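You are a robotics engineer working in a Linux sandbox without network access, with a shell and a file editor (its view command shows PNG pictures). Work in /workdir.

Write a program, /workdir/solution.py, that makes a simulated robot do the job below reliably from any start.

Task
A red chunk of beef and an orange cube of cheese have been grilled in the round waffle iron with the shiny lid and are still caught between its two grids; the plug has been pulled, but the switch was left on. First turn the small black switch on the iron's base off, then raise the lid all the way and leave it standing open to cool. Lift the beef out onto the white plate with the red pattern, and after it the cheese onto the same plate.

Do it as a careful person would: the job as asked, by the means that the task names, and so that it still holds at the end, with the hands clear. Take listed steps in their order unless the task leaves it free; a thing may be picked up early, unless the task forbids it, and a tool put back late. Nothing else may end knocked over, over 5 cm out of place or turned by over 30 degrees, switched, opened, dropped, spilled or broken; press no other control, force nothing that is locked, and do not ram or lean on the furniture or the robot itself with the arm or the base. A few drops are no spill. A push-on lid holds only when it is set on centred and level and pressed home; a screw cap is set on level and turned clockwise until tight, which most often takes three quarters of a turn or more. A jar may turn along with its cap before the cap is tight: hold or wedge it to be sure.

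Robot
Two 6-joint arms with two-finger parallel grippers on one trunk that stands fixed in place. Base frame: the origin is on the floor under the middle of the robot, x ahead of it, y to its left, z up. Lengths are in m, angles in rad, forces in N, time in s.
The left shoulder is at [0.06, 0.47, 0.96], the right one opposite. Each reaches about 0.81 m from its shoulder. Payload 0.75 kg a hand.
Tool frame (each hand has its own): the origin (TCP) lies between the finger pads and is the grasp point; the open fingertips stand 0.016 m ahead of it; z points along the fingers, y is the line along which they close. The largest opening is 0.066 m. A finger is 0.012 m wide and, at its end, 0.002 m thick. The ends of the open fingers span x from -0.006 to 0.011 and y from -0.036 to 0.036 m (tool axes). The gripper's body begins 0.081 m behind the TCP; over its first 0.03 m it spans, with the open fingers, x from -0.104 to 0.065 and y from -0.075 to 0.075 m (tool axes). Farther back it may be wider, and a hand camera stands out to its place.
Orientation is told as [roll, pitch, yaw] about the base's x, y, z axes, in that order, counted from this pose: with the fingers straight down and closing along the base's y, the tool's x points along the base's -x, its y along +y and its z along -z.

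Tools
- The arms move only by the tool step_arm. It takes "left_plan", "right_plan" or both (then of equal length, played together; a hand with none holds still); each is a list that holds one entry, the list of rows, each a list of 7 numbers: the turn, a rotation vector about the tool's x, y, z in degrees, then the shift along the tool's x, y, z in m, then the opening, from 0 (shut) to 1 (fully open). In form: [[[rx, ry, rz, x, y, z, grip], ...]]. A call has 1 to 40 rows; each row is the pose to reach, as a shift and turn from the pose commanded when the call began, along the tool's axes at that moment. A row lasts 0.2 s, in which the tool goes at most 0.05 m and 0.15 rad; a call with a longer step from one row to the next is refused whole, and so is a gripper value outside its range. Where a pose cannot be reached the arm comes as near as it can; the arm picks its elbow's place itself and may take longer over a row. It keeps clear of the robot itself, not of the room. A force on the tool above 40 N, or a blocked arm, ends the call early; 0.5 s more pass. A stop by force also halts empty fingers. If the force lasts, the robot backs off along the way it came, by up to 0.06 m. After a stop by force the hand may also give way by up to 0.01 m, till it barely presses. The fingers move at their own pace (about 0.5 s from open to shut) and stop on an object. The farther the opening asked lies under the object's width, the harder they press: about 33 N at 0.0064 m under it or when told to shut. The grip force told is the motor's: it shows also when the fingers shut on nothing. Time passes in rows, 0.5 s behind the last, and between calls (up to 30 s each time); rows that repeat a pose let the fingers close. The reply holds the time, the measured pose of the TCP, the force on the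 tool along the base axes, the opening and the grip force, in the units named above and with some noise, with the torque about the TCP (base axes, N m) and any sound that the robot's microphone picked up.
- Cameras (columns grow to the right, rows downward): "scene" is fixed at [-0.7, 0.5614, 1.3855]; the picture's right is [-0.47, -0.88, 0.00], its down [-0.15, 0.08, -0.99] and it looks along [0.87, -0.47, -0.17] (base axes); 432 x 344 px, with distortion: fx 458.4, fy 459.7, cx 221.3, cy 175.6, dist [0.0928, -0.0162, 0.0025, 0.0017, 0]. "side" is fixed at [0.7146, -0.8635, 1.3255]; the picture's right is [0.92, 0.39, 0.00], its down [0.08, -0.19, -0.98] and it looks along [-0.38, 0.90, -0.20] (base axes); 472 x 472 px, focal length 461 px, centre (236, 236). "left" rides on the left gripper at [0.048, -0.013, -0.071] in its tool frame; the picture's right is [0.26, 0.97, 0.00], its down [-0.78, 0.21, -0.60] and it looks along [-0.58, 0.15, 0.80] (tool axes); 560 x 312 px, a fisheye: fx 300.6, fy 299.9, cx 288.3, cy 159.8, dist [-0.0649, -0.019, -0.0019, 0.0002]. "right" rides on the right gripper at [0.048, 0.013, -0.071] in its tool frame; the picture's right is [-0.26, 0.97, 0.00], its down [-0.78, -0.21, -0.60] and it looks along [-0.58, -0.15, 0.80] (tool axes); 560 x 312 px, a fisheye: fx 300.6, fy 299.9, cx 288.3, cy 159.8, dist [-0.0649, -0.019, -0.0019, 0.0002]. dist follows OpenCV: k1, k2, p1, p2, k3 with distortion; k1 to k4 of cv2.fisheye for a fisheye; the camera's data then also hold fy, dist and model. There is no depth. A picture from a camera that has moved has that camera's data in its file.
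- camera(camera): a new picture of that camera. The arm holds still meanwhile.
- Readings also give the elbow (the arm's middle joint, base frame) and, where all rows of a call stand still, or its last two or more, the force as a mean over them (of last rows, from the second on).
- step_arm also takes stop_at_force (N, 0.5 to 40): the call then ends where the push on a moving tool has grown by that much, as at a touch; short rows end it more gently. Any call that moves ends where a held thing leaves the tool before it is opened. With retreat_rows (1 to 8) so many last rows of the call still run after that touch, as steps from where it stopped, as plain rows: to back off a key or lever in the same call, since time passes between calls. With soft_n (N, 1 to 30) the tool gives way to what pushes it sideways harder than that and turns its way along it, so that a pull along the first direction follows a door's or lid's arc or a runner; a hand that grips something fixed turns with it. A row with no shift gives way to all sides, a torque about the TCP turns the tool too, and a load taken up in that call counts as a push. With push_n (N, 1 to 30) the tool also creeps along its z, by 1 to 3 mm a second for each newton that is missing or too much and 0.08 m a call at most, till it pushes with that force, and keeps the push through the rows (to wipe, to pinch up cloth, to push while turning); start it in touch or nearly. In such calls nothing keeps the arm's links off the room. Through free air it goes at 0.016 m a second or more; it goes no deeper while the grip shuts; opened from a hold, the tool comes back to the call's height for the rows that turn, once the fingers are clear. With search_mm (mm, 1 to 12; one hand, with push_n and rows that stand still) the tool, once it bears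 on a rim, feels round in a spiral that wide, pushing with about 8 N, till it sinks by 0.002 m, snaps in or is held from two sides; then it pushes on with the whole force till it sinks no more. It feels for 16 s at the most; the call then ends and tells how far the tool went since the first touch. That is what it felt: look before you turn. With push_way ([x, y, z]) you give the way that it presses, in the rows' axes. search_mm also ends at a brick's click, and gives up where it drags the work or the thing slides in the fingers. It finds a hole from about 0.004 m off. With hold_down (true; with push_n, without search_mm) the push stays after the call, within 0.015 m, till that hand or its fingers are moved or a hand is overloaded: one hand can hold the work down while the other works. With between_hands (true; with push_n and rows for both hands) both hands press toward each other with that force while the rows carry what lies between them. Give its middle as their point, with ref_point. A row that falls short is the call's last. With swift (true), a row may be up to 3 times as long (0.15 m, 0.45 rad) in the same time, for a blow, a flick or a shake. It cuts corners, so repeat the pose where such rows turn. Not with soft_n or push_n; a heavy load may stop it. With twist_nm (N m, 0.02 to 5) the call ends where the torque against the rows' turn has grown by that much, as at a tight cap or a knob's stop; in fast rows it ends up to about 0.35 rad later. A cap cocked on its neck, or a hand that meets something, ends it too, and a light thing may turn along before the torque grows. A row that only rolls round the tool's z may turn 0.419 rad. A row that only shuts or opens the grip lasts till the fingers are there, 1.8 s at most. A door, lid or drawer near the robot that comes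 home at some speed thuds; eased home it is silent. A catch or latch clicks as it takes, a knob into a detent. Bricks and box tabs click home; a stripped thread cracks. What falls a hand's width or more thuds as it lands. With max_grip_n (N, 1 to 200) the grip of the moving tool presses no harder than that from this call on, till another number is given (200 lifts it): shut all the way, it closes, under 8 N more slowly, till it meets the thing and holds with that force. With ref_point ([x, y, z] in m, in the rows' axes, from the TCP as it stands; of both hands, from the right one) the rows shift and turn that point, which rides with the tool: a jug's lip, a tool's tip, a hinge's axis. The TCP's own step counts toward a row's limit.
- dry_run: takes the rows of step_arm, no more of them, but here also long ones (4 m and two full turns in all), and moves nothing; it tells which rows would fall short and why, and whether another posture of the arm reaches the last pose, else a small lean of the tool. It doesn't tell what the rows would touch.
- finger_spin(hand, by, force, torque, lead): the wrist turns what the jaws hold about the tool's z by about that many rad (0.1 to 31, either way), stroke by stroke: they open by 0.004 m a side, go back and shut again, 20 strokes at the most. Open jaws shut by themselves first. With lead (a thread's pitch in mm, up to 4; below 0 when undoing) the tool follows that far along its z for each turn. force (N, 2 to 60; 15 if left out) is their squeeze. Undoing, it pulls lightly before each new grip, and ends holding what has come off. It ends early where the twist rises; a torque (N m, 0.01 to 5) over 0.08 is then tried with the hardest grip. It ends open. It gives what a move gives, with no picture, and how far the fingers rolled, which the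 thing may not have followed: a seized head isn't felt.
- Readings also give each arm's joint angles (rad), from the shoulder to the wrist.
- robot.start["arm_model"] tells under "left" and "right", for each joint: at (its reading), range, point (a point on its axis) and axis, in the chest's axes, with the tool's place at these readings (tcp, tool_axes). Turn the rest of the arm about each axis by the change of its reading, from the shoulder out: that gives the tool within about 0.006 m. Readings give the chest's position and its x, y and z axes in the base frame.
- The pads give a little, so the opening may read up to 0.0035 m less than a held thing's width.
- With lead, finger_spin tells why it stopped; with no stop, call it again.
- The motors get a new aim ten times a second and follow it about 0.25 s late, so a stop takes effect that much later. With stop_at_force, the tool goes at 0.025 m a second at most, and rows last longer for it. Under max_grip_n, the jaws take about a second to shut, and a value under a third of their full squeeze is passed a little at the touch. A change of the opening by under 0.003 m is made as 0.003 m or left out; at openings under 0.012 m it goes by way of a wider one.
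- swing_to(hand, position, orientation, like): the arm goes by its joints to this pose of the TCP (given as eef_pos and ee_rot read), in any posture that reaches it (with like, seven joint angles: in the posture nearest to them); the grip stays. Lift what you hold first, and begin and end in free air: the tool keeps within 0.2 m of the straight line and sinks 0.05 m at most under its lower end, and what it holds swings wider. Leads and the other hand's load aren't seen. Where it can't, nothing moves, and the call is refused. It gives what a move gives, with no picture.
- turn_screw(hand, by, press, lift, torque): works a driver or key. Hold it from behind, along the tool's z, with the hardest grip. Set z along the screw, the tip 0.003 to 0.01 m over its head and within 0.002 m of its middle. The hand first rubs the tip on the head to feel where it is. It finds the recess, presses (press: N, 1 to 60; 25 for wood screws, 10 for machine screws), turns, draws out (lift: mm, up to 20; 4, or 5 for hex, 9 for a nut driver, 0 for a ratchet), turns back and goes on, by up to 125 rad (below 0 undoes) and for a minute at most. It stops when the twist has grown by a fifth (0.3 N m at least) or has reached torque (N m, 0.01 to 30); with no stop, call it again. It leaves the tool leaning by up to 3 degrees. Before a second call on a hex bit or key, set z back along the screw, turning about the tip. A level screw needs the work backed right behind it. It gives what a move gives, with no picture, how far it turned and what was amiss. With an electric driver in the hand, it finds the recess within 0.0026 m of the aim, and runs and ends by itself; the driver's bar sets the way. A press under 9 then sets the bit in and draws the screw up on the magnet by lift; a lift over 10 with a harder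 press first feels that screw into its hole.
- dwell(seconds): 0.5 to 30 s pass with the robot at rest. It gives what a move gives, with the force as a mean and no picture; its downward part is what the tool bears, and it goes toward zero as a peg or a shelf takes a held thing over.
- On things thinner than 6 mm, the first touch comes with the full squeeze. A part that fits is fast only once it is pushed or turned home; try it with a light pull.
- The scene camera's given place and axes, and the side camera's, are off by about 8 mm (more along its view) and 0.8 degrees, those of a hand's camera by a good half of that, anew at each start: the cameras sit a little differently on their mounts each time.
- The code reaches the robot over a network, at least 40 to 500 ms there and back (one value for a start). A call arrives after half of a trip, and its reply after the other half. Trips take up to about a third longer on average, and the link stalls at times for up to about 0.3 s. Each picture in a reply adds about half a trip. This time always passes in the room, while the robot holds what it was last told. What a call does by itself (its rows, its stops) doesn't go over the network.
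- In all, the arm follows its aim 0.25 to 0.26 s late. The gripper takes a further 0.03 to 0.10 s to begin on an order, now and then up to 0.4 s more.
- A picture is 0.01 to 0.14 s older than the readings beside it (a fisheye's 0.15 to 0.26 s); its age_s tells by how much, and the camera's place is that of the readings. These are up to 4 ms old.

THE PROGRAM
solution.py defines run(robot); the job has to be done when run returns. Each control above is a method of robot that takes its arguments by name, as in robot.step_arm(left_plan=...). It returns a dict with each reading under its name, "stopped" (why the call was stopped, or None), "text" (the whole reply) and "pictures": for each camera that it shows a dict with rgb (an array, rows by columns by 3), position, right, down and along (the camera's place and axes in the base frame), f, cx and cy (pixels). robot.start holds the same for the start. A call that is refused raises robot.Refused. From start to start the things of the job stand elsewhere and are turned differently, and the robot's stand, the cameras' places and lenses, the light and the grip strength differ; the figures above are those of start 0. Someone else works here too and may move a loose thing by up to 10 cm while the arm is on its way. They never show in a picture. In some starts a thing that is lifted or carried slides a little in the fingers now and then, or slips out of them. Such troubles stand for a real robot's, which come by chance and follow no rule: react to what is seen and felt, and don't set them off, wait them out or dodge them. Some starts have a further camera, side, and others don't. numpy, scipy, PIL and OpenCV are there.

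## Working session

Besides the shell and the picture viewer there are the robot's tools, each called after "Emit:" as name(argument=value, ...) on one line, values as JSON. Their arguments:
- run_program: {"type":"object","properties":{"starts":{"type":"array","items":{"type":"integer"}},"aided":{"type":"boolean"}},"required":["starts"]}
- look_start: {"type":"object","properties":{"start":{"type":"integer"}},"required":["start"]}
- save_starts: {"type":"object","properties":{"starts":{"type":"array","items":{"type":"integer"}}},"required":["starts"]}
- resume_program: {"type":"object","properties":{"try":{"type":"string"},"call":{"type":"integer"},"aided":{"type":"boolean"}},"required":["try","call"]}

Start 0 reads:
clock: 0.0
left_eef_pos: [0.3001, 0.4697, 1.1579]
left_ee_rot: [0.001, 0.007, 0.0]
left_force: [0.5, -0.2, 0.4]
left_moment: [0.0, 0.06, 0.01]
left_width: 0.0661
left_gripper_force: 0.1
left_joint angles: [0.002, -0.337, 0.0, 1.587, -0.002, 1.901, 0.002]
left_elbow: [0.017, 0.47, 1.2629]
right_eef_pos: [0.3007, -0.4705, 1.1582]
right_ee_rot: [-0.002, 0.007, -0.003]
right_force: [0.6, 1.2, 0.7]
right_moment: [-0.01, -0.04, 0.0]
right_width: 0.0661
right_gripper_force: 0.1
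right_joint angles: [0.0, -0.335, 0.0, 1.583, -0.002, 1.901, 0.002]
right_elbow: [0.0182, -0.4699, 1.263]
chest position: [-0.0, -0.0001, 0.9601]
chest axes: [[1.0, 0.0, 0.0], [0.0, 1.0, 0.0], [0.0, 0.0, 1.0]]
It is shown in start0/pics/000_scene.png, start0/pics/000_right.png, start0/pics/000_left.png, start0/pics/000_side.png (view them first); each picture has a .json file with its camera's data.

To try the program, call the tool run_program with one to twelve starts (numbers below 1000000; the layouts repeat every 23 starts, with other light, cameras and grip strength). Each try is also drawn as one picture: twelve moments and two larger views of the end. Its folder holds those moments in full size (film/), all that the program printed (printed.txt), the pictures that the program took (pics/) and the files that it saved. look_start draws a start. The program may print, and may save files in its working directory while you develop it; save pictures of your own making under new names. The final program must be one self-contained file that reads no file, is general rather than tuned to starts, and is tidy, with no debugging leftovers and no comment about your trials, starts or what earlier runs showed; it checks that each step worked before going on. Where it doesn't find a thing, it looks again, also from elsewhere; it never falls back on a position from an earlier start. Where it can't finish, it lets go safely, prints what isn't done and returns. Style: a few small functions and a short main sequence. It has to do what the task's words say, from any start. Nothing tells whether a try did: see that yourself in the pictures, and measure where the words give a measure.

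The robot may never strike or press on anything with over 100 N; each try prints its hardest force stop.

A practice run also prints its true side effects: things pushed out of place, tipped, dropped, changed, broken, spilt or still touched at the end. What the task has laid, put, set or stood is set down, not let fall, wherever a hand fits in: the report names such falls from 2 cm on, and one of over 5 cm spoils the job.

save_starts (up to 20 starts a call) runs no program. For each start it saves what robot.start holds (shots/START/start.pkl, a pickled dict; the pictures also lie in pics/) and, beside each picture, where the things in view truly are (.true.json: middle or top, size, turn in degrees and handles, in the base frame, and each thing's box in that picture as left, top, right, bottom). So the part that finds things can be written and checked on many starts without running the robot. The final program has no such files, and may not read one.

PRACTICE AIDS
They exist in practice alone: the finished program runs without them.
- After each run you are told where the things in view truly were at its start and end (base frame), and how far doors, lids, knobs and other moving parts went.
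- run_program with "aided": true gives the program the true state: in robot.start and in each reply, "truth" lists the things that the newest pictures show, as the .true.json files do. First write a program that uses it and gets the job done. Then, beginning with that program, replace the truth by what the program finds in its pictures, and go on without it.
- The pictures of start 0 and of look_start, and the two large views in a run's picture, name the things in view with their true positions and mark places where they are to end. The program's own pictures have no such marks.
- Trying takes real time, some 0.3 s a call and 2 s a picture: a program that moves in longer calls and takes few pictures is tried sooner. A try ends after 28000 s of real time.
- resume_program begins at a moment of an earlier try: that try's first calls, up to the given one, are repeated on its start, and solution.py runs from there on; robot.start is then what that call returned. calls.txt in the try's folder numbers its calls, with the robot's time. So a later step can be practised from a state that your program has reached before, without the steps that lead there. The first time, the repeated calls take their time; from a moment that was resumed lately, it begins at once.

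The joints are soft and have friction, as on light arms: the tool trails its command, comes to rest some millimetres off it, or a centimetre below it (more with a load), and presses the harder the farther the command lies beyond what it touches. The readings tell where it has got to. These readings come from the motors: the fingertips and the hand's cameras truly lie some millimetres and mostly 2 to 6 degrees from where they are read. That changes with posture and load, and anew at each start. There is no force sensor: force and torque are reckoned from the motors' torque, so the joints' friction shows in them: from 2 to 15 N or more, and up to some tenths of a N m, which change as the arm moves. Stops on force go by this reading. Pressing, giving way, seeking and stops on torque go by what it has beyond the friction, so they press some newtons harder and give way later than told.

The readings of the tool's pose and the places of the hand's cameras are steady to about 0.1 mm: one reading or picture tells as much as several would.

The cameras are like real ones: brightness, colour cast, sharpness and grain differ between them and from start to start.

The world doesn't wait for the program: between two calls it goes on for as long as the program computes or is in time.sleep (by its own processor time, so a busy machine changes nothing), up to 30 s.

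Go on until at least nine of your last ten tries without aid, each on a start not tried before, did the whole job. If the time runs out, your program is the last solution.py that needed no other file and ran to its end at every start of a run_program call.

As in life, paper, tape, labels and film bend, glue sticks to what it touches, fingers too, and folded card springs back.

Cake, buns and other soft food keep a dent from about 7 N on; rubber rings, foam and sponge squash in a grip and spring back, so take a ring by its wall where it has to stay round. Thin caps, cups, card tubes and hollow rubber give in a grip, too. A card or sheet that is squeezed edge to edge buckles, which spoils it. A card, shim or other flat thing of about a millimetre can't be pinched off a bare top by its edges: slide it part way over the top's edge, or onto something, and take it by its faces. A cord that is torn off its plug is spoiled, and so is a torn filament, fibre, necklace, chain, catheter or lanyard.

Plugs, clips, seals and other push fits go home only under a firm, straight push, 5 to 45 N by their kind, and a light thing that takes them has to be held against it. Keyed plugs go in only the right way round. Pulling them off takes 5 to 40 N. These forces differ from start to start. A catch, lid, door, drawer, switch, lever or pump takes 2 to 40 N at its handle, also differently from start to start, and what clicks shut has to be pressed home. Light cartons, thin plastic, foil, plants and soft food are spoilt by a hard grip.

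```bash
cd /workdir; ls -laR . | head -60; cat start0/pics/*.json; nproc; free -g; python3 -V
```

```text
.:
total 16
drwxr-xr-x  4 agent agent 4096 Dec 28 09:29 .
drwxr-xr-x 22 root  root  4096 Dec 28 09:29 ..
drwxr-xr-x  2 agent agent 4096 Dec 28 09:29 pics
drwxr-xr-x  3 agent agent 4096 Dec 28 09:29 start0

./pics:
total 8
drwxr-xr-x 2 agent agent 4096 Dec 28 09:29 .
drwxr-xr-x 4 agent agent 4096 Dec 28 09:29 ..

./start0:
total 12
drwxr-xr-x 3 agent agent 4096 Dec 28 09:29 .
drwxr-xr-x 4 agent agent 4096 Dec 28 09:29 ..
drwxr-xr-x 2 agent agent 4096 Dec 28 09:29 pics

./start0/pics:
total 1100
drwxr-xr-x 2 agent agent   4096 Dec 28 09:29 .
drwxr-xr-x 3 agent agent   4096 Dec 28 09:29 ..
-rw-r--r-- 1 agent agent    273 Jan  1  1970 000_left.json
-rw-r--r-- 1 agent agent 264219 Jan  1  1970 000_left.png
-rw-r--r-- 1 agent agent    278 Jan  1  1970 000_right.json
-rw-r--r-- 1 agent agent 227457 Jan  1  1970 000_right.png
-rw-r--r-- 1 agent agent    274 Jan  1  1970 000_scene.json
-rw-r--r-- 1 agent agent 239933 Jan  1  1970 000_scene.png
-rw-r--r-- 1 agent agent    197 Jan  1  1970 000_side.json
-rw-r--r-- 1 agent agent 362664 Jan  1  1970 000_side.png
{"position": [0.2532, 0.457, 1.229], "right": [-0.2559, 0.9667, 0.0037], "down": [0.7789, 0.2039, 0.5931], "along": [0.5726, 0.1546, -0.8051], "f": 300.6, "cx": 288.3, "cy": 159.8, "fy": 299.9, "dist": [-0.0649, -0.019, -0.0019, 0.0002], "model": "fisheye", "age_s": 0.204}{"position": [0.2531, -0.4573, 1.2294], "right": [0.2601, 0.9656, -0.0028], "down": [0.7788, -0.2081, 0.5918], "along": [0.5709, -0.1561, -0.8061], "f": 300.6, "cx": 288.3, "cy": 159.8, "fy": 299.9, "dist": [-0.0649, -0.019, -0.0019, 0.0002], "model": "fisheye", "age_s": 0.193}{"position": [-0.7, 0.5614, 1.3855], "right": [-0.4731, -0.881, 0.0], "down":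 [-0.1484, 0.0797, -0.9857], "along": [0.8684, -0.4663, -0.1685], "f": 458.4, "cx": 221.3, "cy": 175.6, "fy": 459.7, "dist": [0.0928, -0.0162, 0.0025, 0.0017, 0], "model": "radial", "age_s": 0.077}{"position": [0.7146, -0.8635, 1.3255], "right": [0.9219, 0.3873, 0.0], "down": [0.078, -0.1857, -0.9795], "along": [-0.3794, 0.9031, -0.2014], "f": 460.8, "cx": 236.0, "cy": 236.0, "age_s": 0.109}2
               total        used        free      shared  buff/cache   available
Mem:               3           0           3           0           0           3
Swap:              0           0           0
Python 3.13.15
```

View /workdir/start0/pics/000_scene.png

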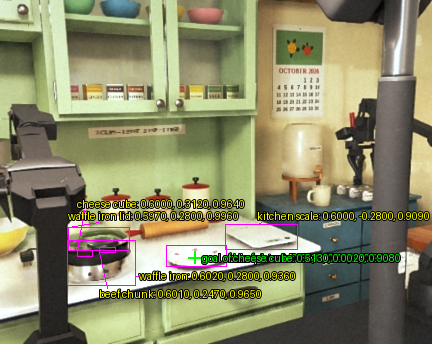

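View /workdir/start0/pics/000_side.png

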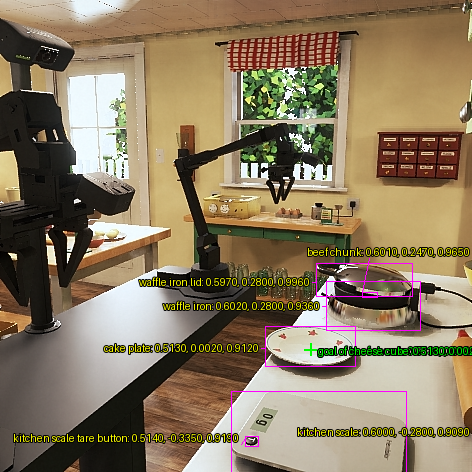

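View /workdir/start0/pics/000_left.png

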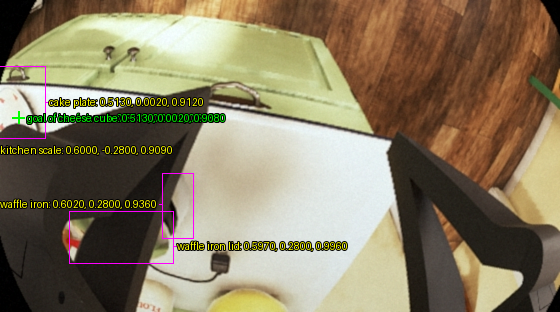

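View /workdir/start0/pics/000_right.png

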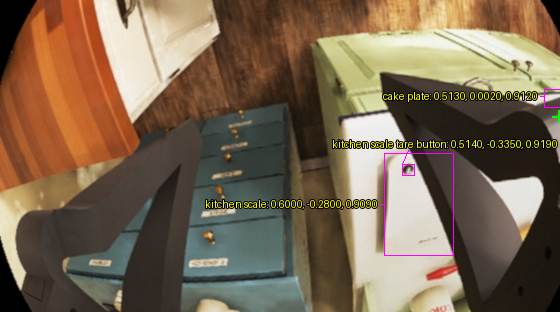

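Emit:
save_starts(starts=[0,1,2,3,4,5,6,7,8,9,10,11,12,13,14,15,16,17,18,19])

```text
shots/0: start.pkl, pics/000_scene.true.json, pics/000_right.true.json, pics/000_left.true.json, pics/000_side.true.json
shots/1: start.pkl, pics/000_scene.true.json, pics/000_right.true.json, pics/000_left.true.json, pics/000_side.true.json
shots/2: start.pkl, pics/000_scene.true.json, pics/000_right.true.json, pics/000_left.true.json, pics/000_side.true.json
shots/3: start.pkl, pics/000_scene.true.json, pics/000_right.true.json, pics/000_left.true.json, pics/000_side.true.json
shots/4: start.pkl, pics/000_scene.true.json, pics/000_right.true.json, pics/000_left.true.json, pics/000_side.true.json
shots/5: start.pkl, pics/000_scene.true.json, pics/000_right.true.json, pics/000_left.true.json, pics/000_side.true.json
shots/6: start.pkl, pics/000_scene.true.json, pics/000_right.true.json, pics/000_left.true.json, pics/000_side.true.json
shots/7: start.pkl, pics/000_scene.true.json, pics/000_right.true.json, pics/000_left.true.json, pics/000_side.true.json
shots/8: start.pkl, pics/000_scene.true.json, pics/000_right.true.json, pics/000_left.true.json, pics/000_side.true.json
shots/9: start.pkl, pics/000_scene.true.json, pics/000_right.true.json, pics/000_left.true.json, pics/000_side.true.json
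shots/10: start.pkl, pics/000_scene.true.json, pics/000_right.true.json, pics/000_left.true.json, pics/000_side.true.json
shots/11: start.pkl, pics/000_scene.true.json, pics/000_right.true.json, pics/000_left.true.json, pics/000_side.true.json
shots/12: start.pkl, pics/000_scene.true.json, pics/000_right.true.json, pics/000_left.true.json, pics/000_side.true.json
shots/13: start.pkl, pics/000_scene.true.json, pics/000_right.true.json, pics/000_left.true.json, pics/000_side.true.json
shots/14: start.pkl, pics/000_scene.true.json, pics/000_right.true.json, pics/000_left.true.json, pics/000_side.true.json
shots/15: start.pkl, pics/000_scene.true.json, pics/000_right.true.json, pics/000_left.true.json, pics/000_side.true.json
shots/16: start.pkl, pics/000_scene.true.json, pics/000_right.true.json, pics/000_left.true.json, pics/000_side.true.json
shots/17: start.pkl, pics/000_scene.true.json, pics/000_right.true.json, pics/000_left.true.json, pics/000_side.true.json
shots/18: start.pkl, pics/000_scene.true.json, pics/000_right.true.json, pics/000_left.true.json, pics/000_side.true.json
shots/19: start.pkl, pics/000_scene.true.json, pics/000_right.true.json, pics/000_left.true.json, pics/000_side.true.json
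```

Emit:
save_starts(starts=[20,21,22])

```text
shots/20: start.pkl, pics/000_scene.true.json, pics/000_right.true.json, pics/000_left.true.json, pics/000_side.true.json
shots/21: start.pkl, pics/000_scene.true.json, pics/000_right.true.json, pics/000_left.true.json, pics/000_side.true.json
shots/22: start.pkl, pics/000_scene.true.json, pics/000_right.true.json, pics/000_left.true.json, pics/000_side.true.json
```

```bash
cd /workdir; ls shots/0 shots/0/pics; cat shots/0/pics/000_scene.true.json; echo; cat shots/0/pics/000_side.true.json; echo; python3 -c "
import pickle,pprint
d=pickle.load(open('shots/0/start.pkl','rb'))
for k,v in d.items():
    if k=='pictures':
        for n,p in v.items(): print(n,{a:(b if a!='rgb' else b.shape) for a,b in p.items()})
    else: print(k,':'); pprint.pprint(v,width=200)
"; pip list 2>/dev/null
```

```text
shots/0:
pics
start.pkl

shots/0/pics:
000_left.json
000_left.png
000_left.true.json
000_right.json
000_right.png
000_right.true.json
000_scene.json
000_scene.png
000_scene.true.json
000_side.json
000_side.png
000_side.true.json
{"time_s": 0.0, "things": [{"name": "waffle iron lid", "centre": [0.597, 0.28, 0.996], "handles": [[0.469, 0.28, 1.005]], "moves": "turns", "axis": [0.0, 1.0, 0.0], "pivot": [0.702, 0.28, 0.977], "now": 5.4, "shut_open": [0.0, 100.0], "box": [68, 227, 129, 250]}, {"name": "beef chunk", "centre": [0.601, 0.247, 0.965], "size": [0.045, 0.035, 0.03], "yaw": 90.0, "tilt": 0, "foot_top_z": [0.95, 0.98], "box": [99, 247, 115, 252]}, {"name": "cake plate", "centre": [0.513, 0.002, 0.912], "size": [0.18, 0.18, 0.024], "yaw": 98.0, "tilt": 0, "foot_top_z": [0.9, 0.924], "box": [166, 245, 226, 266]}, {"name": "cheese cube", "centre": [0.6, 0.312, 0.964], "size": [0.036, 0.03, 0.028], "yaw": 90.0, "tilt": 0, "foot_top_z":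 [0.95, 0.978], "box": [77, 250, 92, 256]}, {"name": "kitchen scale tare button", "centre": [0.514, -0.335, 0.919], "handles": [[0.514, -0.335, 0.921]], "moves": "slides", "axis": [0.0, 0.0, -1.0], "now": -0.0, "shut_open": [0.0, 0.002]}, {"name": "waffle iron", "centre": [0.602, 0.28, 0.936], "size": [0.216, 0.22, 0.072], "yaw": -90.0, "tilt": 0, "foot_top_z": [0.9, 0.972], "box": [67, 240, 135, 285]}, {"name": "kitchen scale", "centre": [0.6, -0.28, 0.909], "size": [0.17, 0.22, 0.018], "yaw": -90.0, "tilt": 0, "foot_top_z": [0.9, 0.918], "box": [225, 224, 297, 249]}]}
{"time_s": 0.0, "things": [{"name": "waffle iron lid", "centre": [0.597, 0.28, 0.996], "handles": [[0.469, 0.28, 1.005]], "moves": "turns", "axis": [0.0, 1.0, 0.0], "pivot": [0.702, 0.28, 0.977], "now": 5.4, "shut_open": [0.0, 100.0], "box": [316, 263, 412, 296]}, {"name": "beef chunk", "centre": [0.601, 0.247, 0.965], "size": [0.045, 0.035, 0.03], "yaw": 90.0, "tilt": 0, "foot_top_z": [0.95, 0.98], "box": [362, 292, 377, 297]}, {"name": "cake plate", "centre": [0.513, 0.002, 0.912], "size": [0.18, 0.18, 0.024], "yaw": 98.0, "tilt": 0, "foot_top_z": [0.9, 0.924], "box": [265, 326, 355, 366]}, {"name": "cheese cube", "centre": [0.6, 0.312, 0.964], "size": [0.036, 0.03, 0.028], "yaw": 90.0, "tilt": 0, "foot_top_z": [0.95, 0.978]}, {"name": "kitchen scale tare button", "centre": [0.514, -0.335, 0.919], "handles": [[0.514, -0.335, 0.921]], "moves": "slides", "axis": [0.0, 0.0, -1.0], "now": -0.0, "shut_open": [0.0, 0.002], "box": [245, 436, 258, 446]}, {"name": "waffle iron", "centre": [0.602, 0.28, 0.936], "size": [0.216, 0.22, 0.072], "yaw": -90.0, "tilt": 0, "foot_top_z": [0.9, 0.972], "box": [326, 281, 420, 330]}, {"name": "kitchen scale", "centre": [0.6, -0.28, 0.909], "size": [0.17, 0.22, 0.018], "yaw":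 -90.0, "tilt": 0, "foot_top_z": [0.9, 0.918], "box": [231, 391, 406, 472]}]}
stopped :
None
text :
('clock: 0.0\n'
 'left_eef_pos: [0.3001, 0.4697, 1.1579]\n'
 'left_ee_rot: [0.001, 0.007, 0.0]\n'
 'left_force: [0.5, -0.2, 0.4]\n'
 'left_moment: [0.0, 0.06, 0.01]\n'
 'left_width: 0.0661\n'
 'left_gripper_force: 0.1\n'
 'left_joint angles: [0.002, -0.337, 0.0, 1.587, -0.002, 1.901, 0.002]\n'
 'left_elbow: [0.017, 0.47, 1.2629]\n'
 'right_eef_pos: [0.3007, -0.4705, 1.1582]\n'
 'right_ee_rot: [-0.002, 0.007, -0.003]\n'
 'right_force: [0.6, 1.2, 0.7]\n'
 'right_moment: [-0.01, -0.04, 0.0]\n'
 'right_width: 0.0661\n'
 'right_gripper_force: 0.1\n'
 'right_joint angles: [0.0, -0.335, 0.0, 1.583, -0.002, 1.901, 0.002]\n'
 'right_elbow: [0.0182, -0.4699, 1.263]\n'
 'chest position: [-0.0, -0.0001, 0.9601]\n'
 'chest axes: [[1.0, 0.0, 0.0], [0.0, 1.0, 0.0], [0.0, 0.0, 1.0]]')
clock :
0.0
left_eef_pos :
[0.3001, 0.4697, 1.1579]
left_ee_rot :
[0.001, 0.007, 0.0]
left_force :
[0.5, -0.2, 0.4]
left_moment :
[0.0, 0.06, 0.01]
left_width :
0.0661
left_gripper_force :
0.1
left_joint angles :
[0.002, -0.337, 0.0, 1.587, -0.002, 1.901, 0.002]
left_elbow :
[0.017, 0.47, 1.2629]
right_eef_pos :
[0.3007, -0.4705, 1.1582]
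right_ee_rot :
[-0.002, 0.007, -0.003]
right_force :
[0.6, 1.2, 0.7]
right_moment :
[-0.01, -0.04, 0.0]
right_width :
0.0661
right_gripper_force :
0.1
right_joint angles :
[0.0, -0.335, 0.0, 1.583, -0.002, 1.901, 0.002]
right_elbow :
[0.0182, -0.4699, 1.263]
chest position :
[-0.0, -0.0001, 0.9601]
chest axes :
[[1.0, 0.0, 0.0], [0.0, 1.0, 0.0], [0.0, 0.0, 1.0]]
scene {'position': array([-0.7   ,  0.5614,  1.3855]), 'right': array([-0.4731, -0.881 ,  0.    ]), 'down': array([-0.1484,  0.0797, -0.9857]), 'along': array([ 0.8684, -0.4663, -0.1685]), 'f': 458.4, 'cx': 221.3, 'cy': 175.6, 'fy': 459.7, 'dist': array([ 0.0928, -0.0162,  0.0025,  0.0017,  0.    ]), 'model': 'radial', 'age_s': 0.077, 'rgb': (344, 432, 3)}
right {'position': array([ 0.2531, -0.4573,  1.2294]), 'right': array([ 0.2601,  0.9656, -0.0028]), 'down': array([ 0.7788, -0.2081,  0.5918]), 'along': array([ 0.5709, -0.1561, -0.8061]), 'f': 300.6, 'cx': 288.3, 'cy': 159.8, 'fy': 299.9, 'dist': array([-0.0649, -0.019 , -0.0019,  0.0002]), 'model': 'fisheye', 'age_s': 0.193, 'rgb': (312, 560, 3)}
left {'position': array([0.2532, 0.457 , 1.229 ]), 'right': array([-0.2559,  0.9667,  0.0037]), 'down': array([0.7789, 0.2039, 0.5931]), 'along': array([ 0.5726,  0.1546, -0.8051]), 'f': 300.6, 'cx': 288.3, 'cy': 159.8, 'fy': 299.9, 'dist': array([-0.0649, -0.019 , -0.0019,  0.0002]), 'model': 'fisheye', 'age_s': 0.204, 'rgb': (312, 560, 3)}
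side {'position': array([ 0.7146, -0.8635,  1.3255]), 'right': array([0.9219, 0.3873, 0.    ]), 'down': array([ 0.078 , -0.1857, -0.9795]), 'along': array([-0.3794,  0.9031, -0.2014]), 'f': 460.8, 'cx': 236.0, 'cy': 236.0, 'age_s': 0.109, 'rgb': (472, 472, 3)}
arm_model :
{'left': {'at': [0.00209, -0.3372, 0.0, 1.58598, -0.00227, 1.89997, 0.00122],
          'axis': [[0.0, 0.0, -1.0], [0.0021, 1.0, 0.0], [0.0, 0.0, 0.0], [0.0021, 1.0, 0.0], [-0.9486, 0.002, -0.3165], [0.0014, 1.0, 0.0022], [0.0071, -0.0022, 1.0]],
          'point': [[0.06, 0.47, -0.048], [0.06, 0.47, 0.0], [0.06, 0.47, 0.0], [0.0169, 0.4701, 0.3028], [0.2066, 0.4697, 0.3661], [0.3015, 0.4695, 0.3978], [0.3008, 0.4697, 0.293]],
          'range': [[-3.05433, 3.05433], [-1.81514, 1.22173], [0.0, 0.0], [0.03491, 3.10669], [-3.05433, 3.05433], [-1.8326, 2.19911], [-3.05433, 3.05433]],
          'slides': [False, False, False, False, False, False, False],
          'tcp': [0.3002, 0.4699, 0.198],
          'tool_axes': [[-1.0, -0.0007, 0.0063], [-0.0007, 1.0, 0.0022], [-0.0063, 0.0022, -1.0]]},
 'right': {'at': [-0.00035, -0.33475, 0.0, 1.58336, -0.00122, 1.90136, 0.00175],
           'axis': [[0.0, 0.0, 1.0], [0.0003, 1.0, 0.0], [0.0, 0.0, 0.0], [0.0003, 1.0, 0.0], [0.9485, -0.0003, 0.3166], [0.0007, 1.0, -0.0012], [-0.0085, -0.0012, -1.0]],
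           'point': [[0.06, -0.47, -0.0481], [0.06, -0.47, 0.0], [0.06, -0.47, 0.0], [0.0177, -0.47, 0.3029], [0.2074, -0.47, 0.3662], [0.3023, -0.4701, 0.3979], [0.3014, -0.4702, 0.2932]],
           'range': [[-3.05433, 3.05433], [-1.81514, 1.22173], [0.0, 0.0], [0.03491, 3.10669], [-3.05433, 3.05433], [-1.8326, 2.19911], [-3.05433, 3.05433]],
           'slides': [False, False, False, False, False, False, False],
           'tcp': [0.3006, -0.4703, 0.1982],
           'tool_axes': [[-1.0, 0.0034, 0.0077], [0.0033, 1.0, -0.0013], [-0.0077, -0.0012, -1.0]]}}
```

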